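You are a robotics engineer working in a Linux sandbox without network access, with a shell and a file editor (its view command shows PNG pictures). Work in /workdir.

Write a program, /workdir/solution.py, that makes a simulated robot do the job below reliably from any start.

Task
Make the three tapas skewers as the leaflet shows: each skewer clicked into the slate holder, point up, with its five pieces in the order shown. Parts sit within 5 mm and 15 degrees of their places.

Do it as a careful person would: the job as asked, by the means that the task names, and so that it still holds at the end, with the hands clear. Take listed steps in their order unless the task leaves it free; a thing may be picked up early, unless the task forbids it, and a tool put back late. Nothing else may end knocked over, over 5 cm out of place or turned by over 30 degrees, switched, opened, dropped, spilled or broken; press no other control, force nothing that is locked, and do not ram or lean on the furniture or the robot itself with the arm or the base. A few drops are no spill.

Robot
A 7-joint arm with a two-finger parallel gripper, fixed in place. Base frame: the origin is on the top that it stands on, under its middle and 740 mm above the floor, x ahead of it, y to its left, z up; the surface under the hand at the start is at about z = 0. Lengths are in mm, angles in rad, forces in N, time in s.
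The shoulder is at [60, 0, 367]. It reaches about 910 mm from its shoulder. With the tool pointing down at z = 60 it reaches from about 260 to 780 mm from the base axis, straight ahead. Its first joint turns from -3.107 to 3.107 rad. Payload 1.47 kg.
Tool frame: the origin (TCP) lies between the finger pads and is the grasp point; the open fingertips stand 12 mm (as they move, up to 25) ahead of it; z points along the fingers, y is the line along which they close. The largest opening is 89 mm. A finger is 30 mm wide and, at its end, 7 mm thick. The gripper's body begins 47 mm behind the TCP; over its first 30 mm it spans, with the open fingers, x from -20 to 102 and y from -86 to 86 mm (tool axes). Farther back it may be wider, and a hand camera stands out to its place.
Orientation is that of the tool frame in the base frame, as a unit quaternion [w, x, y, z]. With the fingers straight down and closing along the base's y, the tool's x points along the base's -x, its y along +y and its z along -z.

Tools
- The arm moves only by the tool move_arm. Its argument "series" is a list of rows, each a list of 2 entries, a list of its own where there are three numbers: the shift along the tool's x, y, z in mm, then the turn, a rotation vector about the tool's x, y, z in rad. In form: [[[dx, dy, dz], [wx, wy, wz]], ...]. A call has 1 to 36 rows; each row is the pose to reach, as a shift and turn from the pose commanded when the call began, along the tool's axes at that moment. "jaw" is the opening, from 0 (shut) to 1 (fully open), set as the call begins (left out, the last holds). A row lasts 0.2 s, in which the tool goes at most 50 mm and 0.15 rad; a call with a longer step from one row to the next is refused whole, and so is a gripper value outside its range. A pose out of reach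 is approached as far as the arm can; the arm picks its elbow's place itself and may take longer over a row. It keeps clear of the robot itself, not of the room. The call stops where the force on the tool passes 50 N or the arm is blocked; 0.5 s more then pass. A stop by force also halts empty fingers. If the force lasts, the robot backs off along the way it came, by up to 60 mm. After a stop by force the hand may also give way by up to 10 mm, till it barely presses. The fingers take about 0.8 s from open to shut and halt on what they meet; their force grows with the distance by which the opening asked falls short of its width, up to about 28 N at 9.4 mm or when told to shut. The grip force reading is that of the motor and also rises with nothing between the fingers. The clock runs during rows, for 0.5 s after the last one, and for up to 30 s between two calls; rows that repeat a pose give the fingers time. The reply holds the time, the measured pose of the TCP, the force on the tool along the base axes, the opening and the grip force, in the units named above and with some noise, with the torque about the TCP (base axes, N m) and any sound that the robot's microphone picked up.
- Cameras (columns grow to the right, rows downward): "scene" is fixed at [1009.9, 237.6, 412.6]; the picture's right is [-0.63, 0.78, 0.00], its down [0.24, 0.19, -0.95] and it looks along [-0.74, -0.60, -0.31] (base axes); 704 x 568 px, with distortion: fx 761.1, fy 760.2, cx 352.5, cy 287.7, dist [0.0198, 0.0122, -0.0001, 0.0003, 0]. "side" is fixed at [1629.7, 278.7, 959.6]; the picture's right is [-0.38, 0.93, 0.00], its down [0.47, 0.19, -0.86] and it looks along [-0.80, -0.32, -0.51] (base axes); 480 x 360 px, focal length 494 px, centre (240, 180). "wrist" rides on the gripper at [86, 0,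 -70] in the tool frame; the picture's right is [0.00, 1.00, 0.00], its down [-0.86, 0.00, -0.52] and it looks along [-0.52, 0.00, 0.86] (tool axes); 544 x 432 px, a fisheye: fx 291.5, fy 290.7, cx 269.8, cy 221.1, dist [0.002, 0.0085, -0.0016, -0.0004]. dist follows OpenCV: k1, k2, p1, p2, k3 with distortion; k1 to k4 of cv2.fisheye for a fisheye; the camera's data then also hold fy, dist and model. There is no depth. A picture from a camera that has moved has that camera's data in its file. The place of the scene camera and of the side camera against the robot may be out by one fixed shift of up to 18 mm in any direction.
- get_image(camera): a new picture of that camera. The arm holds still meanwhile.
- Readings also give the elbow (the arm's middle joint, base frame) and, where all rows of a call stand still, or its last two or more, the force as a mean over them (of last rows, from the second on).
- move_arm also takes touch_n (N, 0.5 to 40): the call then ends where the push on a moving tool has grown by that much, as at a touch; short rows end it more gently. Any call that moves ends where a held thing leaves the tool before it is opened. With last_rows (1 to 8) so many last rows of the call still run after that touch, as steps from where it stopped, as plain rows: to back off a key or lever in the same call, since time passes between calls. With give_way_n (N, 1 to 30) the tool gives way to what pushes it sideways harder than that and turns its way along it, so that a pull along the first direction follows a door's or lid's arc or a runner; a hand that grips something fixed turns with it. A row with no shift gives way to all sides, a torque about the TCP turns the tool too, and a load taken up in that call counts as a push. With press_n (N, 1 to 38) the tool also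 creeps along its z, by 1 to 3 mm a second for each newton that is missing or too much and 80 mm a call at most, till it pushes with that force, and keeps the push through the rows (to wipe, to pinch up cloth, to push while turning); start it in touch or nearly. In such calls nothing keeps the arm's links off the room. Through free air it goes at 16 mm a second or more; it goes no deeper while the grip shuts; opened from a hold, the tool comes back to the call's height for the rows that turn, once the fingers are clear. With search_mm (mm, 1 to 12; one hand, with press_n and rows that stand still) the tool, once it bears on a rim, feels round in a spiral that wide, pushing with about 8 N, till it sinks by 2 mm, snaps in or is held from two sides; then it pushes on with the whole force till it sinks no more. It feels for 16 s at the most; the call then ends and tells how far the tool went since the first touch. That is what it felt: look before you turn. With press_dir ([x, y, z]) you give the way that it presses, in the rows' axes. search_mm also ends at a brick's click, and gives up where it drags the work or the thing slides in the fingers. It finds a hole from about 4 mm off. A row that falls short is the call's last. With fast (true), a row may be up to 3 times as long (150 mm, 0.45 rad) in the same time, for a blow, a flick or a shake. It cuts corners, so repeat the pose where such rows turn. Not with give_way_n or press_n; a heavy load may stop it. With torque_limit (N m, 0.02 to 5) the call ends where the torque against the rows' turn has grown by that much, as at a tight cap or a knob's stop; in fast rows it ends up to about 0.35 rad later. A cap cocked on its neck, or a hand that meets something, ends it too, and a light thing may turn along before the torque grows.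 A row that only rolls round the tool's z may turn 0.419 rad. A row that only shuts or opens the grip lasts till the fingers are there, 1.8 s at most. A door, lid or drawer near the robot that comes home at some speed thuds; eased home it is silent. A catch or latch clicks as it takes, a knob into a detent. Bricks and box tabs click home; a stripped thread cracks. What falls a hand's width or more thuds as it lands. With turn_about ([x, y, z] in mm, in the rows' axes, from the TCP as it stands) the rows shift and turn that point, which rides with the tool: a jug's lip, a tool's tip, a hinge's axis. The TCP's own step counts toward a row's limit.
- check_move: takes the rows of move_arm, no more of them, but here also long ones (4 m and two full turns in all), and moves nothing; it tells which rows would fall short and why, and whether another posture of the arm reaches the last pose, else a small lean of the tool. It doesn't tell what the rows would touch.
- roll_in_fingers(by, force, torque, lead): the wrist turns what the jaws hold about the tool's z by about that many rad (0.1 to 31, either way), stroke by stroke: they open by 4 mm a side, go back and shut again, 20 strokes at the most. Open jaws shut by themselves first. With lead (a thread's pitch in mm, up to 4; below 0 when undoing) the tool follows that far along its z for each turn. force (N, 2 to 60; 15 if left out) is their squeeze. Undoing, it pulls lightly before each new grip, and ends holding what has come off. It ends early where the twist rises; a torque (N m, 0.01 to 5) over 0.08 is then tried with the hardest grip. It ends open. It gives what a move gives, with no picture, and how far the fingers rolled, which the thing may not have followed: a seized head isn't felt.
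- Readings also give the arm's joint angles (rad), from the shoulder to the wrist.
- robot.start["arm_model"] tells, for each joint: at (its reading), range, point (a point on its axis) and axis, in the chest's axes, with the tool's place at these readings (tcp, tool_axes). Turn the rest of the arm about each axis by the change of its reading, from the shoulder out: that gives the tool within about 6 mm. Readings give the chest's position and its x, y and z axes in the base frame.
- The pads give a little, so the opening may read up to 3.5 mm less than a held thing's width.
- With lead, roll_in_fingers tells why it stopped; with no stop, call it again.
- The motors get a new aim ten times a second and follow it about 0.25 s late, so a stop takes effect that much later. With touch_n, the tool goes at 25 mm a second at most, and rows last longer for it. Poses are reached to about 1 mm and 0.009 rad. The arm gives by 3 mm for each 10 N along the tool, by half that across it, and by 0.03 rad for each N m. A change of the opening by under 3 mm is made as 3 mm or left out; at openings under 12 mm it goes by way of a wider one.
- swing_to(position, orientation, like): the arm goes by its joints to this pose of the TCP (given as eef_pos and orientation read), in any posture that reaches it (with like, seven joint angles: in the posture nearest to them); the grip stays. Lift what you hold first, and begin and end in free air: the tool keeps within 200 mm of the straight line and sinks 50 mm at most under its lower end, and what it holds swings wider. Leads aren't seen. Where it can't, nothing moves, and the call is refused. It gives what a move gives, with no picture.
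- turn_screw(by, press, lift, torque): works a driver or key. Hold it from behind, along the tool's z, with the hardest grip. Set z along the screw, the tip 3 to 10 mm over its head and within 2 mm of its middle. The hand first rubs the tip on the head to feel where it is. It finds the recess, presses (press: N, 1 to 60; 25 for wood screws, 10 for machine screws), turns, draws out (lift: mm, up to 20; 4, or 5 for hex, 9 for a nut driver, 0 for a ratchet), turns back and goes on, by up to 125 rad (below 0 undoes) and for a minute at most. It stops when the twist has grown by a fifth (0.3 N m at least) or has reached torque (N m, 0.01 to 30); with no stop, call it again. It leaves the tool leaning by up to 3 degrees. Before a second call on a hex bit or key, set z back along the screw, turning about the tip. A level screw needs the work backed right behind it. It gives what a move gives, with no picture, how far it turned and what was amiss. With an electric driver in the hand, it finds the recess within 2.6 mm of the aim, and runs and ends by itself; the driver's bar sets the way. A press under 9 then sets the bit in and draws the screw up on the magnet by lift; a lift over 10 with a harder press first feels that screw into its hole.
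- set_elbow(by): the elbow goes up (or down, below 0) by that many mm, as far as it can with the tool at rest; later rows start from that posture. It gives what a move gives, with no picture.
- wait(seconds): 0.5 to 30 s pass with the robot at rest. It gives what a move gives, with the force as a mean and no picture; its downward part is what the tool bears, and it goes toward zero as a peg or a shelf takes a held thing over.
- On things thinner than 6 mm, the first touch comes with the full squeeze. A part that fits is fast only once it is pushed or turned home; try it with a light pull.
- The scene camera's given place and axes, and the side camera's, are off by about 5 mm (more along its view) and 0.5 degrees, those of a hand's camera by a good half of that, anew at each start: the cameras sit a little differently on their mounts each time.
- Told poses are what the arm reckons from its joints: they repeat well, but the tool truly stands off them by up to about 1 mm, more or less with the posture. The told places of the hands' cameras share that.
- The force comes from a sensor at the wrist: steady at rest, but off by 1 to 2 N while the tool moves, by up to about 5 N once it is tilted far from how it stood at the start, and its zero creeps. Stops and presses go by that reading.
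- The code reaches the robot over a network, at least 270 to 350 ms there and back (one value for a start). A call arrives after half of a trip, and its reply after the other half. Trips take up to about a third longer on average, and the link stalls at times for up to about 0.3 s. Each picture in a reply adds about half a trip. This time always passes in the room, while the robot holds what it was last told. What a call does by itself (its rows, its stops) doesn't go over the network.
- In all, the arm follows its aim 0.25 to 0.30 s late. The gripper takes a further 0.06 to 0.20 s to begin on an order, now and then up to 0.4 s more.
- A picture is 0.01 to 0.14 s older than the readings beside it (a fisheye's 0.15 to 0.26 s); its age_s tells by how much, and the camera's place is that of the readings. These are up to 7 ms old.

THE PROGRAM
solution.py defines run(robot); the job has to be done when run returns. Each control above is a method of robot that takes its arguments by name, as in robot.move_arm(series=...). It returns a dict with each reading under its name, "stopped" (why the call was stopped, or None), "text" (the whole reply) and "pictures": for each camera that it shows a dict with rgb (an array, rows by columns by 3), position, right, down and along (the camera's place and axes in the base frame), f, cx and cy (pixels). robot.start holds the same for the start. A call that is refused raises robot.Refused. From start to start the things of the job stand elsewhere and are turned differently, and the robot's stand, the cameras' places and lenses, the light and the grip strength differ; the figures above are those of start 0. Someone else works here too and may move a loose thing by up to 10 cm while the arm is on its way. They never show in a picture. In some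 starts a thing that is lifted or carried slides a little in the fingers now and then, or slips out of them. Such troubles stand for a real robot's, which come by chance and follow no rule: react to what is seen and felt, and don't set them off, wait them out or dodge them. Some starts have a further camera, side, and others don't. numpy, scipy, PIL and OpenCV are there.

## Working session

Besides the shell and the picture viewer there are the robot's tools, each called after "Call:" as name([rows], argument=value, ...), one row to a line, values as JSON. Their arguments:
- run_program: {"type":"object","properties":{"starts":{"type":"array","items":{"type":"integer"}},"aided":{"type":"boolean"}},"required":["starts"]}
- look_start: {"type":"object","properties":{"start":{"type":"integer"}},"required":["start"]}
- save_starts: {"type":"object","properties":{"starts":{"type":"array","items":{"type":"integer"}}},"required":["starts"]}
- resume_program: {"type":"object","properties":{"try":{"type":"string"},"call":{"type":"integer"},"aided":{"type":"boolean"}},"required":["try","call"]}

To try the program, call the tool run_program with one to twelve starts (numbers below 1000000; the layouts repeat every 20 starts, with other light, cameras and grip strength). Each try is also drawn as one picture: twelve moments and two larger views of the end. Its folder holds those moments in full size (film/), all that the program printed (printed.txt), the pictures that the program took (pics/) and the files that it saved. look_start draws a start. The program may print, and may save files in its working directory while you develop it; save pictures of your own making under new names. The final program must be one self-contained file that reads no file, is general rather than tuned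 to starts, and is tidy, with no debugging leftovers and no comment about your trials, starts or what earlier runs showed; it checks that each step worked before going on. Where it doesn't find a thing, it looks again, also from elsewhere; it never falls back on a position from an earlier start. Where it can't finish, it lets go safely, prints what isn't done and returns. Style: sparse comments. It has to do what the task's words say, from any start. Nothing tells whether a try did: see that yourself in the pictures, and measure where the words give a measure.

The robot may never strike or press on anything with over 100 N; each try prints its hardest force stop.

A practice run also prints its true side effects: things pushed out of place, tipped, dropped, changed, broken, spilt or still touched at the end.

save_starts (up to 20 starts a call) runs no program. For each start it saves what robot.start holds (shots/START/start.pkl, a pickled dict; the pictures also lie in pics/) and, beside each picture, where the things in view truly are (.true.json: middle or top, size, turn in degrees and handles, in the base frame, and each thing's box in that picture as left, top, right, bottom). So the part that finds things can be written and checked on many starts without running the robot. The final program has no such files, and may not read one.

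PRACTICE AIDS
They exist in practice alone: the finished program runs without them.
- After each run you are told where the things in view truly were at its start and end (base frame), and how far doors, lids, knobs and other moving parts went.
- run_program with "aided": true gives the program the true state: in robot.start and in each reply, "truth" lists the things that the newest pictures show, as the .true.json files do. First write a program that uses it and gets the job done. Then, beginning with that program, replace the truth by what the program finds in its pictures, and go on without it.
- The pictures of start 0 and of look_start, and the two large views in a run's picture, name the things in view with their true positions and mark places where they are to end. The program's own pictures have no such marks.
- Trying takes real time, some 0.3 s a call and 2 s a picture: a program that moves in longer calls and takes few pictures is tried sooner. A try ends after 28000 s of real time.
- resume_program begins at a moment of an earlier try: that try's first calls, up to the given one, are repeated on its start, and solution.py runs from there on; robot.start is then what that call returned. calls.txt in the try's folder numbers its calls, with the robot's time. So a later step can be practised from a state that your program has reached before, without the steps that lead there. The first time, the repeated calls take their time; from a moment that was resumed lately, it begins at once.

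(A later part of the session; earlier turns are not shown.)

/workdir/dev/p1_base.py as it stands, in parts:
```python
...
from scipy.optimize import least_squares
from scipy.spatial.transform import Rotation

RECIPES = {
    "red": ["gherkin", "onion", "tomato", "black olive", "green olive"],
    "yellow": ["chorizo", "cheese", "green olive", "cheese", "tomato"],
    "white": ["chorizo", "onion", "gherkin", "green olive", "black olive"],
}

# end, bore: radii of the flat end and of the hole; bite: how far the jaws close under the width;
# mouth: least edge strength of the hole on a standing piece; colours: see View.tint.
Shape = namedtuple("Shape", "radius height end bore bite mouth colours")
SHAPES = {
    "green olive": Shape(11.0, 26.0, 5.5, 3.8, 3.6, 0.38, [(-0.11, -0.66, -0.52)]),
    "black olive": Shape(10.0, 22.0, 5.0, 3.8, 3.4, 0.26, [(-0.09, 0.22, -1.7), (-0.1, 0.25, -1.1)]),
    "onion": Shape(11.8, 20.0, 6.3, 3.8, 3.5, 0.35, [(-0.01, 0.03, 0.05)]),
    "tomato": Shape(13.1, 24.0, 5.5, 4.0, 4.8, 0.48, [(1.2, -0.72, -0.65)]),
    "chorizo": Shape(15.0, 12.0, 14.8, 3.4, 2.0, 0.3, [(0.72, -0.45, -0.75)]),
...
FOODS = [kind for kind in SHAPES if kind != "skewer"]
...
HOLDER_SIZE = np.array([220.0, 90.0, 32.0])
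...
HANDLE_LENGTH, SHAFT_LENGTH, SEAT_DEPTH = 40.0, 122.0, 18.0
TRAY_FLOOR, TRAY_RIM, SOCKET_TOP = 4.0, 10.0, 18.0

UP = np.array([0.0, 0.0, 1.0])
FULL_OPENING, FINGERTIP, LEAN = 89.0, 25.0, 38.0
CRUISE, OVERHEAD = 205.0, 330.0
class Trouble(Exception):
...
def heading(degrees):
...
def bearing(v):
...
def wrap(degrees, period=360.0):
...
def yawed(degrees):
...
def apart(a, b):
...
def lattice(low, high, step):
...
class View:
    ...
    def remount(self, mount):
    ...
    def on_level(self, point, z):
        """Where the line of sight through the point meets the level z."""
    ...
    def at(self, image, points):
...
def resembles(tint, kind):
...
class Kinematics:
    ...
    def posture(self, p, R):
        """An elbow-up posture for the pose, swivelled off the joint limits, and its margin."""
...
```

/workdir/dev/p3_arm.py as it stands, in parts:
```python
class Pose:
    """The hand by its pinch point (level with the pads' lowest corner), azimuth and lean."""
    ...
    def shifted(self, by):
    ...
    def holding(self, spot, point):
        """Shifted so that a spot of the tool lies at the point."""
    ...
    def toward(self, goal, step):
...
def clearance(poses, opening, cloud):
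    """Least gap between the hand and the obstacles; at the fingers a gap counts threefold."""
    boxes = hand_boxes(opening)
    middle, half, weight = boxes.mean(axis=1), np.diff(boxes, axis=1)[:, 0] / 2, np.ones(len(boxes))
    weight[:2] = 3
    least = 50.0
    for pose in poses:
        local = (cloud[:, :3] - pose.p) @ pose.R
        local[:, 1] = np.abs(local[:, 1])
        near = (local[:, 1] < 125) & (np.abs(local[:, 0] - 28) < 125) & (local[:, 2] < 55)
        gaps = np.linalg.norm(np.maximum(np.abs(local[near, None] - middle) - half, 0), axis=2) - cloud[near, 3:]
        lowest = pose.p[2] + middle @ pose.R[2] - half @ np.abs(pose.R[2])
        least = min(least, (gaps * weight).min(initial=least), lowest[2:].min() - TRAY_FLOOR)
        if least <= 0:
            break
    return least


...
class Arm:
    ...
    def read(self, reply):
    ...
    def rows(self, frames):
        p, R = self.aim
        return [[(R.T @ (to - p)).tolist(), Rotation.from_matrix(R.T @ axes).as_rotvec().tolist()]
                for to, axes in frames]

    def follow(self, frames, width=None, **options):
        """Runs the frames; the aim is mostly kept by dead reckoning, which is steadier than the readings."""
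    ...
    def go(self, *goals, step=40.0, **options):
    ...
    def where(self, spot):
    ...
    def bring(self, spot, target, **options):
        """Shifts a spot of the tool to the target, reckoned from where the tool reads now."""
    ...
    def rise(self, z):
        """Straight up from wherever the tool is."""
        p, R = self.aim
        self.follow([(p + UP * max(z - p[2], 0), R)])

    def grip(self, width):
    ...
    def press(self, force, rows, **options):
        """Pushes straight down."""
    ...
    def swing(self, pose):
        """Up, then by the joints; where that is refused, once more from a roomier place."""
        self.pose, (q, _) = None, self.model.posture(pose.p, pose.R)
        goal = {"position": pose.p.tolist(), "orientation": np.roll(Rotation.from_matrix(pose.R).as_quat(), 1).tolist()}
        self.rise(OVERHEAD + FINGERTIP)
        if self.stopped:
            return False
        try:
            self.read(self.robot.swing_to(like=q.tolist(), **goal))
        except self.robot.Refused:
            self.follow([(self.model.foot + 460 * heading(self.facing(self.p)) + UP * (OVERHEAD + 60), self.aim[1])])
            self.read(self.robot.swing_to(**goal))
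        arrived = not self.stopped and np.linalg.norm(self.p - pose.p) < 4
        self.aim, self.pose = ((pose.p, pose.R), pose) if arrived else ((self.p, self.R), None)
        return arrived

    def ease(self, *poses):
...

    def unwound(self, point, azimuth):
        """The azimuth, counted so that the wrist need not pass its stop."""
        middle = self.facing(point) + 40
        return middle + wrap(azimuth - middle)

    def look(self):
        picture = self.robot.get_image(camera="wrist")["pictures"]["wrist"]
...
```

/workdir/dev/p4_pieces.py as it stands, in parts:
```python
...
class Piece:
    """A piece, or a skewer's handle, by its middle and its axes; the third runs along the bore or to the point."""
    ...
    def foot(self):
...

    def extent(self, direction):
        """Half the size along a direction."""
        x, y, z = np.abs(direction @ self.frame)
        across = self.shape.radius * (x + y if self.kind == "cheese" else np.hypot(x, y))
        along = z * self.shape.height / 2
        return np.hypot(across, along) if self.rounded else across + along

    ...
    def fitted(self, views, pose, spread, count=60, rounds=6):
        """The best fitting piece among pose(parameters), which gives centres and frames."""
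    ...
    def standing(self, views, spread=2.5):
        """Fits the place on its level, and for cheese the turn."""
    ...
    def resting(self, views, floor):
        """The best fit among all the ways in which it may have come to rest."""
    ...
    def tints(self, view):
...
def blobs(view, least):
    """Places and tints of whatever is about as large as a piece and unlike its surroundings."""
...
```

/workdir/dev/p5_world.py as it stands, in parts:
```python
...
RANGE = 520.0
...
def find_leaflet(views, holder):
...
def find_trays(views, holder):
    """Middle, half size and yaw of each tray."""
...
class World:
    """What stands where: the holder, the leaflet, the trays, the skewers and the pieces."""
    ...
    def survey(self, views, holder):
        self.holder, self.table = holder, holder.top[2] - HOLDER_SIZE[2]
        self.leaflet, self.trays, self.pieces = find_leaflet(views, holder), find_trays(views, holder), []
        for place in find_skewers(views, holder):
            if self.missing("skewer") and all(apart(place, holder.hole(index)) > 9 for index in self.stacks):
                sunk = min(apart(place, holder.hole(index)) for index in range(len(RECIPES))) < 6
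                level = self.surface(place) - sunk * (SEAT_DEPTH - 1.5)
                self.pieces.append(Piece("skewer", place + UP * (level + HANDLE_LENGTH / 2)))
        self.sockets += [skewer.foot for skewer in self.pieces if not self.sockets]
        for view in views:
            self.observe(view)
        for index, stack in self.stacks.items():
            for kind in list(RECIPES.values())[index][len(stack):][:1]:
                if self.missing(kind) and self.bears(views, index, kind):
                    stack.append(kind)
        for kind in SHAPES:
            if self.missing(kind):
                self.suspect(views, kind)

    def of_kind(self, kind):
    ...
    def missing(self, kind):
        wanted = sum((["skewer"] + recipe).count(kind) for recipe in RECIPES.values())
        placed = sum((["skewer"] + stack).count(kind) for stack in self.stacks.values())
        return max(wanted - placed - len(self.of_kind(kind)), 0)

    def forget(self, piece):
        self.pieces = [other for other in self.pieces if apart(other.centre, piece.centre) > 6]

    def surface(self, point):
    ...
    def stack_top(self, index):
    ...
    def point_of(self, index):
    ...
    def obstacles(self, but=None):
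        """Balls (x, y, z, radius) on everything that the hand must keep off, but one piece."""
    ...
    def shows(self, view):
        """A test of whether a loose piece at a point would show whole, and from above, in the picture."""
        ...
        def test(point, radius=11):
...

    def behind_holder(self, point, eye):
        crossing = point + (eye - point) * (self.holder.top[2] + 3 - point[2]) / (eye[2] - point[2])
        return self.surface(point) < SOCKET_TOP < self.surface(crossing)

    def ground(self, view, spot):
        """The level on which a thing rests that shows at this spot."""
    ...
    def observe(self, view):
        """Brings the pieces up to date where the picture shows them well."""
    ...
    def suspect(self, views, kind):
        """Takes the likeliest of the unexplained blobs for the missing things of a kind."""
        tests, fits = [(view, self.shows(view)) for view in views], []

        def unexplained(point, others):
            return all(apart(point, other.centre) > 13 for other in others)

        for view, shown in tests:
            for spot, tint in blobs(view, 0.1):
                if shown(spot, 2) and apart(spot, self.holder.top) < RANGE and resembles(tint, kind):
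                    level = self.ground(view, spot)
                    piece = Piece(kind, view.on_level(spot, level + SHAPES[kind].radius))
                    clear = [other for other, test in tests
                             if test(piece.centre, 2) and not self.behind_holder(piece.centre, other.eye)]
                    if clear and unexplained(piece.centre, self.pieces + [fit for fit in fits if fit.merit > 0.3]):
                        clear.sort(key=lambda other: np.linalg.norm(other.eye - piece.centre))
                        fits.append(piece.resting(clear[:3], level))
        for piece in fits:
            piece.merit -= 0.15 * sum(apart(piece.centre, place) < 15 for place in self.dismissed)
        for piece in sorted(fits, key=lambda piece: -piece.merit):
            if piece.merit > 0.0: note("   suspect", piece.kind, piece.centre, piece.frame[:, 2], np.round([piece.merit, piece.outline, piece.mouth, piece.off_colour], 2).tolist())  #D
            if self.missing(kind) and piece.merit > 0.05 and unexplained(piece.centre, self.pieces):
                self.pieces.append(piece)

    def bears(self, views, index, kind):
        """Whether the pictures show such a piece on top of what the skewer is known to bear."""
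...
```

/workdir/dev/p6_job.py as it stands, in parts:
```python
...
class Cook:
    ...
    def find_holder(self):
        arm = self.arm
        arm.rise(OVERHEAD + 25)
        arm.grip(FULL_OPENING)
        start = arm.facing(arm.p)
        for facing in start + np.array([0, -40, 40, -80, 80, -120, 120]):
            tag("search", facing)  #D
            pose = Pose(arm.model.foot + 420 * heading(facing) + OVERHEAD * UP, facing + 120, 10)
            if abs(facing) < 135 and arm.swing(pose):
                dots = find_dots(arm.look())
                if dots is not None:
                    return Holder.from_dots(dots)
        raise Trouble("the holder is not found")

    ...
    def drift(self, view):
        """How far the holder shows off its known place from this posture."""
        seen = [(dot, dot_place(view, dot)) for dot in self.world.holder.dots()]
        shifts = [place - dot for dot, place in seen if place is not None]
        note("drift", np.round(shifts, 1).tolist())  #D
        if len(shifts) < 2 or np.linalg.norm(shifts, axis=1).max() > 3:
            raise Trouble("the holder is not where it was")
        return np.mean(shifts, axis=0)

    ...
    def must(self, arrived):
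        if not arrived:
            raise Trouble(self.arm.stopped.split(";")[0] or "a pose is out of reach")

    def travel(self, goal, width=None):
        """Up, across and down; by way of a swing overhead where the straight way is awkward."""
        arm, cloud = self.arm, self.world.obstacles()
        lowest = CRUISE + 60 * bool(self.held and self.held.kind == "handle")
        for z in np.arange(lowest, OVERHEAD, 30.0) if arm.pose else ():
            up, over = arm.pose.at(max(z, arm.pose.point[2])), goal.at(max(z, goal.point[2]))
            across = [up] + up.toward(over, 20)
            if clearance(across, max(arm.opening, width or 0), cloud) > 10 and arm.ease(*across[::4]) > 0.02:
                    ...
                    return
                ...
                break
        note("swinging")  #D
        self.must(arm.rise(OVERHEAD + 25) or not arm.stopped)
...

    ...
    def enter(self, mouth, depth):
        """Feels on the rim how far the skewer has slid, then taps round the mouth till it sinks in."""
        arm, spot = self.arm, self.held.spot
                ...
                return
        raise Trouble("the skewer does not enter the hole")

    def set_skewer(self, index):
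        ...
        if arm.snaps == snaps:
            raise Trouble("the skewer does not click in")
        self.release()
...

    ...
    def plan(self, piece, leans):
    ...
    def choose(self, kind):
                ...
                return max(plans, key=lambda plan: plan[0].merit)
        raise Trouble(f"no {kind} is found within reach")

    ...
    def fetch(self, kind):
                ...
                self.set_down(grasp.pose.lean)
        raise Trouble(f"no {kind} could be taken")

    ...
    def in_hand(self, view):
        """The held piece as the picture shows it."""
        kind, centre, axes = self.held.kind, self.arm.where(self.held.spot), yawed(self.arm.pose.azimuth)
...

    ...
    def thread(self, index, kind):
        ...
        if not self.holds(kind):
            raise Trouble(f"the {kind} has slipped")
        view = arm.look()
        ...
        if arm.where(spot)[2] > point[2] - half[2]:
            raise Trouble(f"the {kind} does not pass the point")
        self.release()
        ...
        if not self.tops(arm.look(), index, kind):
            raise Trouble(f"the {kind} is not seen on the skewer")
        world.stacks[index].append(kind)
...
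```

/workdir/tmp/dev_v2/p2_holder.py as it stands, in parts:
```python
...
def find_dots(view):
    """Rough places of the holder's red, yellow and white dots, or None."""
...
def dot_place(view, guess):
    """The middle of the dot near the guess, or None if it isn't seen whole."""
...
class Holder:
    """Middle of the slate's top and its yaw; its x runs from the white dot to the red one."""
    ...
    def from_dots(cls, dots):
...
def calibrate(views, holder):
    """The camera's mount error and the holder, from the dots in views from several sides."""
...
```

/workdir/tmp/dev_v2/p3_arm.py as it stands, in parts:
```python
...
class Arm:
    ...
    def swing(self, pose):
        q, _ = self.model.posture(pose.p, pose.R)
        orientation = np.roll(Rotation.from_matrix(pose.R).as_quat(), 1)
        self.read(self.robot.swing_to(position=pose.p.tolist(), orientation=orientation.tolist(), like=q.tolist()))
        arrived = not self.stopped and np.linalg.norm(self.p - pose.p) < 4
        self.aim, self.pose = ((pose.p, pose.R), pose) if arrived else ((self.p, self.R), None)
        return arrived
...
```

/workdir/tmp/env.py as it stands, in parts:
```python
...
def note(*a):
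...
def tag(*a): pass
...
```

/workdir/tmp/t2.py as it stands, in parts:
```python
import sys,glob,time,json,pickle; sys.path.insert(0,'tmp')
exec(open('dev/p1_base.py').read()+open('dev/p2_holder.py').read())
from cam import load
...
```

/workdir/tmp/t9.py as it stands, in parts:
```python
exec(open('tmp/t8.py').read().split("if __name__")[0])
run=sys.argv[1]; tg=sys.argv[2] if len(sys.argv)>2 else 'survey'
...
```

View /workdir/start0/pics/000_scene.png

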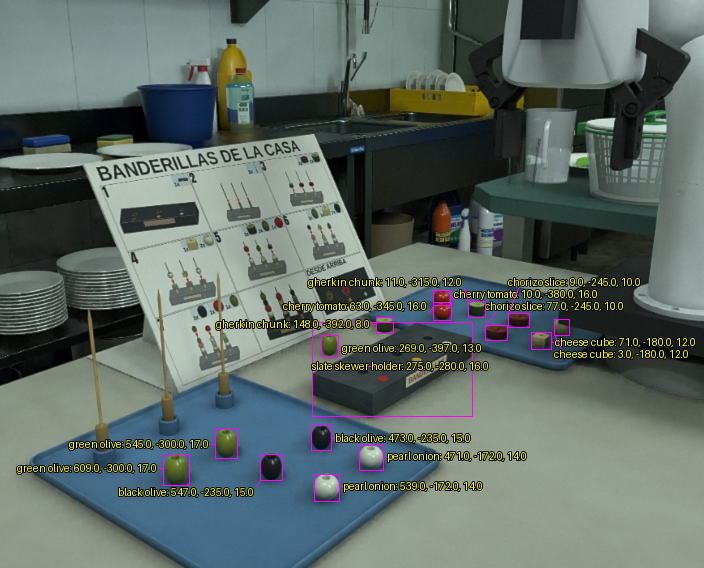

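```bash
cd /workdir && cp -r dev tmp/dev_v3 && git --version >/dev/null 2>&1; rm dev/p6_job.py
cat > dev/p6_plan.py <<'EOF'


LEANS = (-12, 0, 12, 25, 38, 52, 65)
# put_lean: the lean at which the thing is to be set down again.
Grasp = namedtuple("Grasp", "pose opening merit put_lean")


def room(pose, opening, cloud):
    """Clearance on the way straight down to the pose."""
    return clearance([pose.shifted(h * UP) for h in (0, 10, 22, 36, 55, 80, 105, 135, 165, 200)], opening, cloud)


class Planner:
    def __init__(self, arm, world):
        self.arm, self.world = arm, world

    def pose(self, point, azimuth, lean=LEAN):
        """The azimuth is counted so that the wrist need not pass its stop."""
        middle = self.arm.facing(point) + 40
        return Pose(point, middle + wrap(azimuth - middle), lean)

    def square(self, point):
        return self.pose(point, self.world.holder.yaw + 90)

    def best(self, grasps, cloud):
        """The grasp with the roomiest way down that the arm can do with ease, or None."""
        arm, roomy, best, eases = self.arm, [], None, {}
        for (pose, width, merit, put_lean), slack in itertools.product(grasps, (16, 8)):
            gap = room(pose, width + slack, cloud)
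            if gap > 4 and (gap := min(gap, clearance([pose], width, cloud))) > 4:
                merit -= 0.02 * abs(pose.azimuth - self.square(pose.point).azimuth) + 0.3 * (16 - slack)
                merit -= 3 * (pose.azimuth < arm.facing(pose.point))
                roomy.append(Grasp(pose, width + slack, merit + min(gap, 14), put_lean))
        for grasp in sorted(roomy, key=lambda grasp: -grasp.merit):
            if best and grasp.merit < best.merit:
                break
            key = round(grasp.pose.azimuth), grasp.pose.lean
            if key not in eases:
                eases[key] = arm.ease(grasp.pose, grasp.pose.at(CRUISE))
            merit = grasp.merit - 30 * max(0.35 - eases[key], 0)
            if eases[key] > 0.03 and (not best or merit > best.merit):
                best = grasp._replace(merit=merit)
        return best

    def taking(self, piece, leans=(LEAN,), offsets=(0,)):
        """A grasp low down or as high as the thing may be held; a standing skewer is pinched just over its handle."""
        height, skewer = 2 * piece.extent(UP), piece.kind == "skewer"
        lifts = [2.5, height - 7 if piece.upright and not piece.rounded else height / 2 - 4]
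        if skewer:
            lifts = [height + 1.5 if piece.upright else 1.5]
        step = 10 if piece.upright and piece.kind != "cheese" else 180 if skewer else 90
        azimuths = bearing(piece.frame[:, 1]) + 90 + np.arange(0, 360, step)
        grasps = []
        for azimuth, lean, lift, offset in itertools.product(azimuths, leans, lifts, offsets):
            if offset == 0 or abs(lean) < 20:
                pose = self.pose(piece.foot + lift * UP + offset * heading(azimuth), azimuth, lean)
                cost = 0.5 * (lift - lifts[0]) + 0.05 * abs(lean - LEAN) + 0.3 * abs(offset)
                grasps.append(Grasp(pose, 2 * piece.extent(pose.R[:, 1]), -cost, lean))
        return self.best(grasps, self.world.obstacles(but=piece))

    def shifting(self, piece):
        return self.taking(piece, LEANS[:-1], (0, -7, 7))

    def righting(self, piece):
        """A grasp after which a change of the lean alone stands a fallen thing up."""
        axis, skewer = piece.frame[:, 2], piece.kind == "skewer"
        if skewer:
            spot, turns, leans, allowed = [-5, 0, 29], [0], [LEANS[-1] - np.degrees(np.arccos(axis[2]))], 1
        else:
            spot, turns, leans, allowed = [-8, 0, 21.5], [0, 180], LEANS, 15 if piece.rounded else 30
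        grasps = []
        for by, lean in itertools.product(turns, leans):
            pose = self.pose(piece.centre, bearing(axis) + by, lean).holding(spot, piece.centre)
            x, _, z = axis @ pose.R
            ideal = LEANS[3] + wrap(np.degrees(np.arctan2(x, -z)) - LEANS[3], 180)
            put_lean = np.clip(ideal, LEANS[0], LEANS[-1])
            if abs(ideal - put_lean) < allowed:
                grasps.append(Grasp(pose, 2 * piece.shape.radius, -0.3 * abs(ideal - put_lean), put_lean))
        return self.best(grasps, self.world.obstacles(but=piece))

    def viewing(self, piece, offset):
        """A pose for a close look, with the hand set off by so much ahead and to the left."""
        poses = [(self.pose(piece.foot + yawed(azimuth) @ [*offset, height], azimuth), height)
                 for azimuth in range(0, 360, 30) for height in (50, 120, CRUISE)]
        return self.best([Grasp(pose, FULL_OPENING - 16, -height / 10, LEAN) for pose, height in poses],
                         self.world.obstacles())

    def putting(self, held, lean):
        """A pose that sets the held thing down in the open, by choice on a tray, and the thing as it will rest."""
        world, cloud = self.world, self.world.obstacles()
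        spots = world.holder.top + lattice((-400, -130, 0), (400, 140, 0), 25) @ yawed(world.holder.yaw).T
        spots[:, 2] = [world.surface(spot) for spot in spots]
        gaps = np.array([(apart(cloud[:, :3], spot) - cloud[:, 3]).min() for spot in spots])
        costs = np.abs(apart(spots, self.arm.model.foot) - 450) + 100 * (spots[:, 2] == world.table) - 4 * np.minimum(gaps, 55)
        for spot in [spots[i] for i in np.argsort(costs) if gaps[i] > 25][:60]:
            grasps = []
            for azimuth in range(0, 360, 20):
                pose = self.pose(spot, azimuth, lean)
                pose = pose.shifted(spot - held.moved(pose.p, pose.R).foot)
                balls = held.moved(pose.p, pose.R).balls()
                if (cdist(balls[:, :3], cloud[:, :3]) - balls[:, 3:] - cloud[:, 3]).min() > 6:
                    grasps.append(Grasp(pose, 2 * held.extent(ACROSS), 0.0, lean))
            while (way := self.best(grasps, cloud)) and way.merit > 3:
                thing = held.moved(way.pose.p, way.pose.R)
                if abs(thing.frame[2, 2]) > 0.8:
                    thing = Piece(held.kind, spot + UP * held.shape.height / 2, yawed(way.pose.azimuth))
                if self.taking(thing) if thing.upright else self.righting(thing):
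                    return way.pose, thing
                grasps = [grasp for grasp in grasps if grasp.pose is not way.pose]
        raise Trouble(f"there is no free spot to set the {held.kind} down")
EOF
cat > dev/p7_job.py <<'EOF'


# x, y and z against the holder's top, swivel and lean.
OUTLOOKS = [(0, -40, 260, 0, 5), (-240, -30, 250, -50, 20), (-130, -20, 230, -40, 38), (0, 0, 185, 0, 38),
            (60, 20, 200, -80, 20), (280, 0, 190, -70, 15), (200, -40, 200, -30, 38)]
TAPS = np.vstack([np.zeros((2, 3))] + [1.2 * k * heading(np.arange(0, 360, 60 / k)) for k in (1, 2)])


class Cook:
    def __init__(self, robot):
        self.arm, self.world = Arm(robot), World()
        self.planner, self.mishaps = Planner(self.arm, self.world), (Trouble, robot.Refused)
        # The held thing is a Piece in the tool's frame.
        self.held, self.put_lean, self.surveys = None, LEAN, 0

    # Moving

    def must(self, arrived):
        if not arrived:
            raise Trouble(self.arm.stopped.split(";")[0] or "a pose is out of reach")

    def travel(self, goal, width=None):
        """Up, across and down; by way of a swing overhead where the straight way is awkward."""
        arm, cloud = self.arm, self.world.obstacles()
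        lowest = CRUISE + 60 * bool(self.held and self.held.kind == "skewer")
        for z in np.arange(lowest, OVERHEAD, 30.0) if arm.pose else ():
            up, over = arm.pose.at(max(z, arm.pose.point[2])), goal.at(max(z, goal.point[2]))
            across = [up] + up.toward(over, 20)
            if clearance(across, max(arm.opening, width or 0), cloud) > 10 and arm.ease(*across[::4]) > 0.02:
                if width is not None and arm.pose.point[2] < CRUISE - 15:
                    self.must(arm.go(up))
                if arm.go(up, over, goal, width=width):
                    return
                self.must(not arm.stopped)
                break
        note("swinging")  #D
        self.must(arm.swing(goal.at(OVERHEAD)))
        self.must(arm.go(goal, width=width))

    def descend(self, pose):
        self.must(self.arm.go(pose.shifted(30 * UP)))
        self.arm.go(pose, step=5, touch_n=3)
        self.must(np.linalg.norm(self.arm.p - pose.p) < 2.5)

    # Looking

    def find_holder(self):
        arm = self.arm
        for facing in arm.facing(arm.p) + np.array([0, -40, 40, -80, 80, -120, 120]):
            tag("search", facing)  #D
            pose = Pose(arm.model.foot + 420 * heading(facing) + OVERHEAD * UP, facing + 120, 10)
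            if abs(facing) < 135 and arm.swing(pose):
                dots = find_dots(arm.look())
                if dots is not None:
                    return Holder.from_dots(dots)
        if not self.world.holder:
            raise Trouble("the holder is not found")
        return self.world.holder

    def survey(self):
        """Looks the whole place over, from other places each time."""
        arm, holder, views = self.arm, self.world.holder, []
        arm.rise(OVERHEAD + FINGERTIP)
        arm.grip(FULL_OPENING)
        if not holder or self.surveys % 3 == 0:
            holder = self.find_holder()
        aside = 35 * np.sin(2.0 * self.surveys)
        self.surveys += 1
        for x, y, z, swivel, lean in OUTLOOKS:
            tag("survey", (x, y))  #D
            pose = self.planner.pose(holder.place(x + aside, y, z), holder.yaw + 90 + swivel, lean)
            if not arm.pose:
                self.must(arm.swing(pose.at(OVERHEAD)))
            self.must(arm.go(pose) or not arm.stopped)
            views.append(arm.look())
        arm.mount, holder = calibrate(views, holder)
        table = holder.top + lattice((-90, 65, -32), (90, 100, -32), 8) @ yawed(holder.yaw).T
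        seen = [view.at(view.rgb, table)[view.at(view.free, table) > 0.99] for view in views]
        arm.white = np.median(np.vstack(seen), axis=0)
        for view in views:
            view.remount(arm.mount)
            view.white = arm.white
        note("cal", arm.mount * [1e3, 1e3, 1e3, 1, 1, 1], holder.top, round(holder.yaw, 2), arm.white)  #D
        self.world.survey(views, holder)
        note("world", len(self.world.pieces), [(p.kind, p.centre.round().tolist()) for p in self.world.pieces], self.world.stacks)  #D

    def drift(self, view):
        """How far the holder shows off its known place from this posture."""
        seen = [(dot, dot_place(view, dot)) for dot in self.world.holder.dots()]
        shifts = [place - dot for dot, place in seen if place is not None]
        note("drift", np.round(shifts, 1).tolist())  #D
        if len(shifts) < 2 or np.linalg.norm(shifts, axis=1).max() > 3:
            raise Trouble("the holder is not where it was")
        return np.mean(shifts, axis=0)

    def examine(self, piece):
        """What the doubtful thing is and how it rests, from close pictures."""
        world, views = self.world, []
        for offset in ((0, 0), (-55, 55), (-55, -55)):
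            tag("examine", piece.kind, *piece.centre.round(1))  #D
            if way := self.planner.viewing(piece, offset):
                self.travel(way.pose, way.opening)
                views.append(self.arm.look())
        world.forget(piece)
        views, fits = world.clear_views(views, piece.centre), []
        if views:
            tint = np.median(np.vstack([piece.tints(view) for view in views]), axis=0)
            fits = [Piece(kind, piece.centre).resting(views, world.surface(piece.centre))
                    for kind in SHAPES if kind == piece.kind or resembles(tint, kind)]
        for p in fits: note("   fit", p.kind, p.centre, p.frame[:, 2] * 100, np.round([p.merit, p.outline, p.mouth, p.off_colour], 2).tolist())  #D
        best = max((fit for fit in fits if fit.outline > 0.2), key=lambda fit: fit.merit, default=None)
        if not best or best.merit < 0.08:
            world.dismissed.append(piece.centre)
            raise Trouble(f"the {piece.kind} is not where it seemed to be")
        best.examined = True
        world.pieces.append(best)
        return best

    def in_hand(self, view):
        """The held piece as the picture shows it."""
        arm, held = self.arm, self.held
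        squash = np.clip(arm.opening / 2 / held.extent(ACROSS), 0.8, 1)
        known, axes = held.moved(arm.p, arm.R), yawed(arm.pose.azimuth)
        frame = arm.R * [1, squash, 1] @ held.frame

        def place(tries):
            return known.centre + tries * [1, 1, 0] @ axes.T, np.repeat(frame[None], len(tries), axis=0)

        piece = known.fitted([view], place, [2.5, 0.5, 0.0], 100, 6)
        note("in hand", (piece.centre - known.centre) @ axes, np.round([piece.merit, piece.outline, piece.mouth, piece.off_colour], 2).tolist())  #D
        return piece

    # Holding

    def holds(self):
        """Whether the fingers still feel their thing; a piece too soft to be felt is looked for."""
        arm = self.arm
        if self.held and self.held.kind == "skewer":
            self.held = self.held if arm.opening > 1.5 else None
        elif self.held and arm.squeeze < 0.6 and arm.pose:
            seen = self.in_hand(arm.look())
            self.held = self.held if seen.outline > 0.2 and seen.off_colour < 4 else None
        return bool(self.held)

    def must_hold(self):
        kind = self.held.kind
        if not self.holds():
            raise Trouble(f"the {kind} has slipped")

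    def pinch(self, piece, put_lean):
        """Closes on a thing, and farther if it is hardly felt."""
        arm, bite = self.arm, piece.shape.bite
        self.held, self.put_lean = Piece(piece.kind, arm.spot(piece.centre), arm.R.T @ piece.frame), put_lean
        self.world.forget(piece)
        arm.snapped = arm.snapped and piece.kind == "skewer"
        width = 2 * self.held.extent(ACROSS)
        for depth in (bite, 1.5 * bite):
            arm.grip(width - depth)
            first = arm.squeeze
            arm.grip(width - depth)
            if first + arm.squeeze > 0.7 * bite or piece.kind == "skewer":
                break
            arm.grip(width + 8)
        self.must_hold()

    def release(self):
        self.arm.grip(2 * self.held.extent(ACROSS) + 12)
        self.held = None

    def lift(self):
        if self.arm.pose:
            self.must(self.arm.go(self.arm.pose.shifted(25 * UP), step=10))

    def set_down(self):
        """Puts the held thing on a free spot."""
        arm = self.arm
        pose, thing = self.planner.putting(self.held, self.put_lean)
        tag("aside", thing.kind, thing.centre, round(pose.azimuth), round(pose.lean))  #D
        self.lift()
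        self.travel(pose.shifted(40 * UP))
        self.must_hold()
        arm.go(pose.shifted(-4 * UP), step=2, touch_n=2)
        self.release()
        self.world.pieces.append(thing)

    # Fetching

    def rearrange(self, piece):
        """Stands a fallen thing up, or moves one that is hemmed in into the open."""
        piece, planner = self.examine(piece), self.planner
        if piece.upright and planner.taking(piece):
            return
        grasp = None if piece.upright else planner.righting(piece)
        grasp = grasp or planner.shifting(piece)
        if not grasp:
            raise Trouble(f"the {piece.kind} cannot be reached")
        tag("rearrange", piece.kind, round(grasp.pose.azimuth), round(grasp.pose.lean), round(grasp.put_lean), round(grasp.merit, 1))  #D
        self.travel(grasp.pose.shifted(45 * UP), grasp.opening)
        self.descend(grasp.pose)
        self.pinch(piece, grasp.put_lean)
        self.set_down()

    def pick(self, piece, grasp):
        """Takes a standing thing, unless a close look calls for another plan."""
        arm, world = self.arm, self.world
        note("grasp", piece.centre, round(grasp.pose.azimuth), round(grasp.opening), round(grasp.pose.point[2] - piece.foot[2], 1), round(grasp.merit, 1))  #D
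        tag("look", piece.kind)  #D
        self.travel(grasp.pose.shifted(45 * UP), grasp.opening)
        view = arm.look()
        world.observe(view)
        found, seen = world.at(piece.centre), piece.standing([view], 1.5)
        note("seen", found and found.kind, seen.centre, np.round([seen.merit, seen.outline, seen.mouth, seen.off_colour], 2).tolist())  #D
        if not found:
            if world.missing(piece.kind):
                raise Trouble(f"the {piece.kind} is gone from its place")
            return
        plain = found.kind == piece.kind and seen.confirms(piece, 3.0) and seen.mouth >= piece.shape.mouth
        if not plain and not piece.examined:
            return self.rearrange(found)
        twist = wrap(bearing(seen.frame[:, 0]) - grasp.pose.azimuth, 90) * (piece.kind == "cheese")
        pose = Pose(grasp.pose.point + seen.centre - piece.centre, grasp.pose.azimuth + twist)
        if room(pose, grasp.opening, world.obstacles(but=piece)) < 1:
            return
        self.descend(pose)
        if piece.kind in FOODS:
            tag("between", piece.kind)  #D
            seen = seen.standing([arm.look()], 1.5)
            note("seen", seen.centre, np.round([seen.merit, seen.outline, seen.mouth, seen.off_colour], 2).tolist())  #D
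            if not seen.confirms(piece, 4.5):
                raise Trouble(f"the {piece.kind} is not between the fingers")
        self.pinch(Piece(piece.kind, seen.centre, yawed(pose.azimuth)), LEAN)

    def fetch(self, kind, place):
        """Ends with such a thing upright in the leaning hand: one that is at the place already, or else the handiest."""
        world = self.world
        for _ in range(8):
            pieces = [piece for piece in world.of_kind(kind) if apart(piece.centre, place) < 6] or world.of_kind(kind)
            if not pieces:
                raise Trouble(f"no {kind} is found")
            plans = [(piece, grasp) for piece in pieces if piece.upright and (grasp := self.planner.taking(piece))]
            if plans:
                self.pick(*max(plans, key=lambda plan: plan[1].merit - 20 * world.doubts(plan[0])))
            else:
                self.rearrange(min(pieces, key=world.doubts))
            if self.held:
                return
        raise Trouble(f"no {kind} could be taken")

    # The job

    def enter(self, mouth):
        """Feels on the rim how far the skewer has slid, then taps round the mouth till it sinks in."""
        arm = self.arm
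        end, rim = self.held.centre - arm.R[2] * HANDLE_LENGTH / 2, mouth + 7 * heading(arm.pose.azimuth + 90)
        self.must(arm.bring(end, rim + 40 * UP))
        arm.bring(end, rim - 5 * UP, step=2.5, touch_n=3)
        note("rim", arm.where(end) - rim)  #D
        slid = arm.R[2] * max(arm.where(end)[2] - rim[2], 0)
        end, self.held.centre = end - slid, self.held.centre - slid
        self.must(arm.bring(end, rim + 4 * UP))
        for tap in TAPS:
            self.must_hold()
            self.must(arm.bring(end, mouth + tap + 3 * UP))
            arm.bring(end, mouth + tap - (SEAT_DEPTH + 3) * UP, step=2.5, touch_n=5)
            note("tap", arm.where(end) - mouth)  #D
            if arm.where(end)[2] < mouth[2] - 7:
                return self.must_hold()
        raise Trouble("the skewer does not enter the hole")

    def set_skewer(self, index):
        arm, world = self.arm, self.world
        tag("skewer", index)  #D
        hole = world.holder.hole(index)
        above = self.planner.square(hole + UP * (HANDLE_LENGTH + 45))
        self.fetch("skewer", hole)
        if apart(arm.where(self.held.centre), hole) > 6:
            self.lift()
            self.travel(above)
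            self.must_hold()
            arm.snapped = False
            self.enter(hole + self.drift(arm.look()))
        for force in (14, 24, 32, 38, 38):
            if not arm.snapped:
                arm.press(force, 5)
                note("pressed", arm.pose.point - hole)  #D
        arm.press(2, 4)
        self.release()
        self.must(arm.go(arm.pose.at(above.point[2])))
        if not arm.snapped:
            raise Trouble("the skewer does not click in")
        tag("seated", index)  #D
        seated = Piece("skewer", hole + UP * (HANDLE_LENGTH / 2 - SEAT_DEPTH))
        seen = seated.standing([arm.look()], 1.0)
        note("seen", seen.centre - seated.centre, np.round([seen.merit, seen.outline, seen.mouth, seen.off_colour], 2).tolist())  #D
        if not seen.confirms(seated, 3.0):
            raise Trouble("the skewer is not seen in its hole")
        world.stacks[index] = []

    def thread(self, index, layer):
        arm, world, kind = self.arm, self.world, ORDERS[index][layer]
        if len(world.stacks[index]) > layer:
            return
        point, half = world.point_of(index), UP * SHAPES[kind].height / 2
        self.fetch(kind, point)
        tag("hover", kind, index)  #D
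        self.travel(self.planner.square(point + 25 * UP))
        self.must_hold()
        view = arm.look()
        drift, self.held.centre = self.drift(view), (self.in_hand(view).centre - arm.p) @ arm.R
        spot = self.held.centre
        self.must(arm.bring(spot, point + drift + half + 18 * UP))
        arm.bring(spot, world.stack_top(index) + drift + half + 2 * UP, step=5, touch_n=2.5)
        note("down", arm.where(spot) - half - world.stack_top(index))  #D
        if arm.where(spot)[2] > point[2] - half[2]:
            raise Trouble(f"the {kind} does not pass the point")
        self.release()
        self.must(arm.go(arm.pose.at(CRUISE - 15)))
        tag("check", kind, index)  #D
        if not world.bears([arm.look()], index, kind):
            raise Trouble(f"the {kind} is not seen on the skewer")
        world.stacks[index].append(kind)

    def insist(self, step, *arguments):
        """Tries a step till it works; after a mishap it empties the hand and looks round anew."""
        for attempt in range(8):
            try:
                if self.holds():
                    self.set_down()
                if attempt or not self.world.holder:
                    self.survey()
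                return step(*arguments)
            except self.mishaps as mishap:
                print("Mishap:", mishap)
                note("MISHAP", mishap)  #D
                reason = mishap
        raise Trouble(reason)

    def work(self):
        for index in range(len(ORDERS)):
            self.insist(self.set_skewer, index)
        for layer, index in itertools.product(range(len(ORDERS[0])), range(len(ORDERS))):
            self.insist(self.thread, index, layer)

    def finish(self):
        """Empties the hand, takes it clear and tells what isn't done."""
        try:
            if self.holds():
                self.set_down()
            self.arm.rise(OVERHEAD)
        except self.mishaps as mishap:
            print("The hand is not clear:", mishap)
        for index, (colour, order) in enumerate(RECIPES.items()):
            lacking = order[len(self.world.stacks[index]):] if index in self.world.stacks else ["skewer"] + order
            if lacking:
                print(f"Not done at the {colour} dot:", ", ".join(lacking))


def run(robot):
    cook = Cook(robot)
    try:
        cook.work()
    except Trouble as trouble:
        print("Given up:", trouble)
    cook.finish()
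EOF
python - <<'EOF'
import re
def sub(f,a,b,n=1):
    s=open(f).read(); assert s.count(a)>=1,(f,a); open(f,'w').write(s.replace(a,b) if n==0 else s.replace(a,b,n))
sub('dev/p1_base.py','from scipy.spatial.transform import Rotation','from scipy.spatial.distance import cdist\nfrom scipy.spatial.transform import Rotation')
sub('dev/p1_base.py','}\n\n# end, bore','}\nORDERS = list(RECIPES.values())\n\n# end, bore')
sub('dev/p1_base.py','UP = np.array([0.0, 0.0, 1.0])','ACROSS, UP = np.eye(3)[1:]')
sub('dev/p3_arm.py','''    def unwound(self, point, azimuth):
        """The azimuth, counted so that the wrist need not pass its stop."""
        middle = self.facing(point) + 40
        return middle + wrap(azimuth - middle)

''','')
sub('dev/p3_arm.py','''        p, R = self.aim
        self.follow([(p + UP * max(z - p[2], 0), R)])
''','''        self.pose, (p, R) = None, self.aim
        if p[2] < z - 1:
            self.follow([(p + UP * (z - p[2]), R)])
''')
sub('dev/p3_arm.py','''        self.pose, (q, _) = None, self.model.posture(pose.p, pose.R)
        goal = {"position": pose.p.tolist(), "orientation": np.roll(Rotation.from_matrix(pose.R).as_quat(), 1).tolist()}
        self.rise(OVERHEAD + FINGERTIP)
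        if self.stopped:
            return False
''','''        q, _ = self.model.posture(pose.p, pose.R)
        goal = {"position": pose.p.tolist(), "orientation": np.roll(Rotation.from_matrix(pose.R).as_quat(), 1).tolist()}
        if not self.rise(OVERHEAD + FINGERTIP):
            return False
''')
sub('dev/p3_arm.py','''        if p[2] < z - 1:
            self.follow([(p + UP * (z - p[2]), R)])
''','''        return p[2] > z - 1 or self.follow([(p + UP * (z - p[2]), R)]) or not self.stopped
''')
sub('dev/p3_arm.py','"""Straight up from wherever the tool is."""','"""Straight up from wherever the tool is, as far as it reaches; false if something stops it."""')
sub('dev/p3_arm.py','''    least = 50.0
    for pose in poses:
''','''    least = 50.0
    cloud = cloud[apart(cloud[:, :3], poses[0].p) < 380 + apart(poses[0].p, poses[-1].p)]
    for pose in poses:
''')
sub('dev/p4_pieces.py','''    def extent(self, direction):''','''    def moved(self, p, R):
        return Piece(self.kind, p + R @ self.centre, R @ self.frame)

    def confirms(self, expected, off_colour):
        return self.outline > 0.27 and self.off_colour < off_colour and apart(self.centre, expected.centre) < 4

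    def extent(self, direction):''')
sub('dev/p5_world.py','''        self.holder, self.table = holder, holder.top[2] - HOLDER_SIZE[2]
        self.leaflet, self.trays, self.pieces = find_leaflet(views, holder), find_trays(views, holder), []
''','''        self.leaflet, self.trays, self.pieces = find_leaflet(views, holder), find_trays(views, holder), []
        self.holder, self.table = holder, holder.top[2] - HOLDER_SIZE[2]
''')
sub('dev/p5_world.py','self.sockets += [skewer.foot for skewer in self.pieces if not self.sockets]','self.sockets = self.sockets or [skewer.foot for skewer in self.pieces]')
sub('dev/p5_world.py','list(RECIPES.values())[index][len(stack):][:1]','ORDERS[index][len(stack):][:1]')
sub('dev/p5_world.py','(["skewer"] + recipe).count(kind) for recipe in RECIPES.values()','(["skewer"] + order).count(kind) for order in ORDERS')
sub('dev/p5_world.py','range(len(RECIPES))','range(len(ORDERS))')
sub('dev/p5_world.py','''    def forget(self, piece):''','''    def at(self, point):
        return next((piece for piece in self.pieces if apart(piece.centre, point) < 4), None)

    def doubts(self, piece):
        """How often a close look has found nothing at its place."""
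        return sum(apart(piece.centre, place) < 15 for place in self.dismissed)

    def forget(self, piece):''')
sub('dev/p5_world.py','''    def behind_holder(self, point, eye):
        crossing = point + (eye - point) * (self.holder.top[2] + 3 - point[2]) / (eye[2] - point[2])
        return self.surface(point) < SOCKET_TOP < self.surface(crossing)
''','''    def clear_views(self, views, point):
        """The views in which nothing hides the point, the nearest first."""
        def hidden(view):
            return self.surface(point) < SOCKET_TOP < self.surface(view.on_level(point, self.holder.top[2] + 3))

        views = [view for view in views if not hidden(view) and self.shows(view)(point, 2)]
        return sorted(views, key=lambda view: np.linalg.norm(view.eye - point))
''')
sub('dev/p5_world.py','''        tests, fits = [(view, self.shows(view)) for view in views], []

        def unexplained(point, others):
            return all(apart(point, other.centre) > 13 for other in others)

        for view, shown in tests:
            for spot, tint in blobs(view, 0.1):
                if shown(spot, 2) and apart(spot, self.holder.top) < RANGE and resembles(tint, kind):
                    level = self.ground(view, spot)
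                    piece = Piece(kind, view.on_level(spot, level + SHAPES[kind].radius))
                    clear = [other for other, test in tests
                             if test(piece.centre, 2) and not self.behind_holder(piece.centre, other.eye)]
                    if clear and unexplained(piece.centre, self.pieces + [fit for fit in fits if fit.merit > 0.3]):
                        clear.sort(key=lambda other: np.linalg.norm(other.eye - piece.centre))
                        fits.append(piece.resting(clear[:3], level))
        for piece in fits:
            piece.merit -= 0.15 * sum(apart(piece.centre, place) < 15 for place in self.dismissed)
''','''        def unexplained(point, others):
            return all(apart(point, other.centre) > 13 for other in others)

        fits = []
        for view in views:
            shown = self.shows(view)
            for spot, tint in blobs(view, 0.1):
                if shown(spot, 2) and apart(spot, self.holder.top) < RANGE and resembles(tint, kind):
                    level = self.ground(view, spot)
                    piece = Piece(kind, view.on_level(spot, level + SHAPES[kind].radius))
                    if unexplained(piece.centre, self.pieces + [fit for fit in fits if fit.merit > 0.3]):
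                        if clear := self.clear_views(views, piece.centre):
                            fits.append(piece.resting(clear[:3], level))
        for piece in fits:
            piece.merit -= 0.15 * self.doubts(piece)
''')
sub('dev/p7_job.py','''        arm.snapped = arm.snapped and piece.kind == "skewer"
''','')
sub('dev/p7_job.py','''        arm.rise(OVERHEAD + FINGERTIP)
        arm.grip''','''        self.must(arm.rise(OVERHEAD + FINGERTIP))
        arm.grip''')
sub('tmp/t9.py','''.split("if __name__")[0]''','''.rsplit("\\nif __name__",1)[0]''')
EOF
./build.sh dev; head -12 tmp/t3.py; cat tmp/env.py
```

```text
1438 solution.py
exec(open('tmp/env.py').read())
KN={'gherkin chunk':'gherkin','pearl onion':'onion','cherry tomato':'tomato','black olive':'black olive','green olive':'green olive','chorizo slice':'chorizo','cheese cube':'cheese'}
def prep(run):
    V=runviews(run)
    for v in V:
        d=find_dots(v)
        if d is not None: break
    m,h=calibrate(V[:12],Holder.from_dots(d))
    g=np.array([h.place(x,y,-32) for x in range(-90,91,10) for y in (70,80,90,100)])
    c=np.concatenate([v.at(v.rgb,g)[v.at(v.free,g)>0.99] for v in V[:12]]); w=np.median(c,0)
    for v in V: v.remount(m); v.white=w
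    return V,h
import sys,glob,time,json,pickle,os; sys.path.insert(0,'/workdir/tmp')
for _f in sorted(glob.glob('/workdir/dev/p[0-9]_*.py')): exec(compile(open(_f).read(),_f,'exec'))
from cam import load
def note(*a):
    if os.environ.get("N"): print(*a)
def tag(*a): pass
np.set_printoptions(precision=2,suppress=True,linewidth=200)
def quatR(q): return Rotation.from_quat(np.roll(q,-1)).as_matrix()
def runviews(run,mount=np.zeros(6),only=None):
    M=pickle.load(open(f'/workdir/runs/{run}/meta.pkl','rb'))
    fs=sorted(f for f in glob.glob(f'/workdir/runs/{run}/pics/*.png') if not os.path.basename(f).startswith('000'))
    fs=fs[len(fs)-len(M):]
    out=[]
    for i,(f,m) in enumerate(zip(fs,M)):
        if m['cam']!='wrist' or (only and not only(i,m)): continue
        v=View(load(f[:-4]),np.array(m['p']),quatR(m['quat']),m['opening'],mount); v.tag=m['tag']; v.truth=m['truth']; v.i=i; v.run=run; out.append(v)
    return out
def startview(s):
    d=pickle.load(open(f'/workdir/shots/{s}/start.pkl','rb'))
    v=View(d['pictures']['wrist'],np.array(d['eef_pos']),quatR(d['orientation']),d['opening'],np.zeros(6))
    v.truth=json.load(open(f'/workdir/shots/{s}/pics/000_wrist.true.json'))['things']; return v
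```

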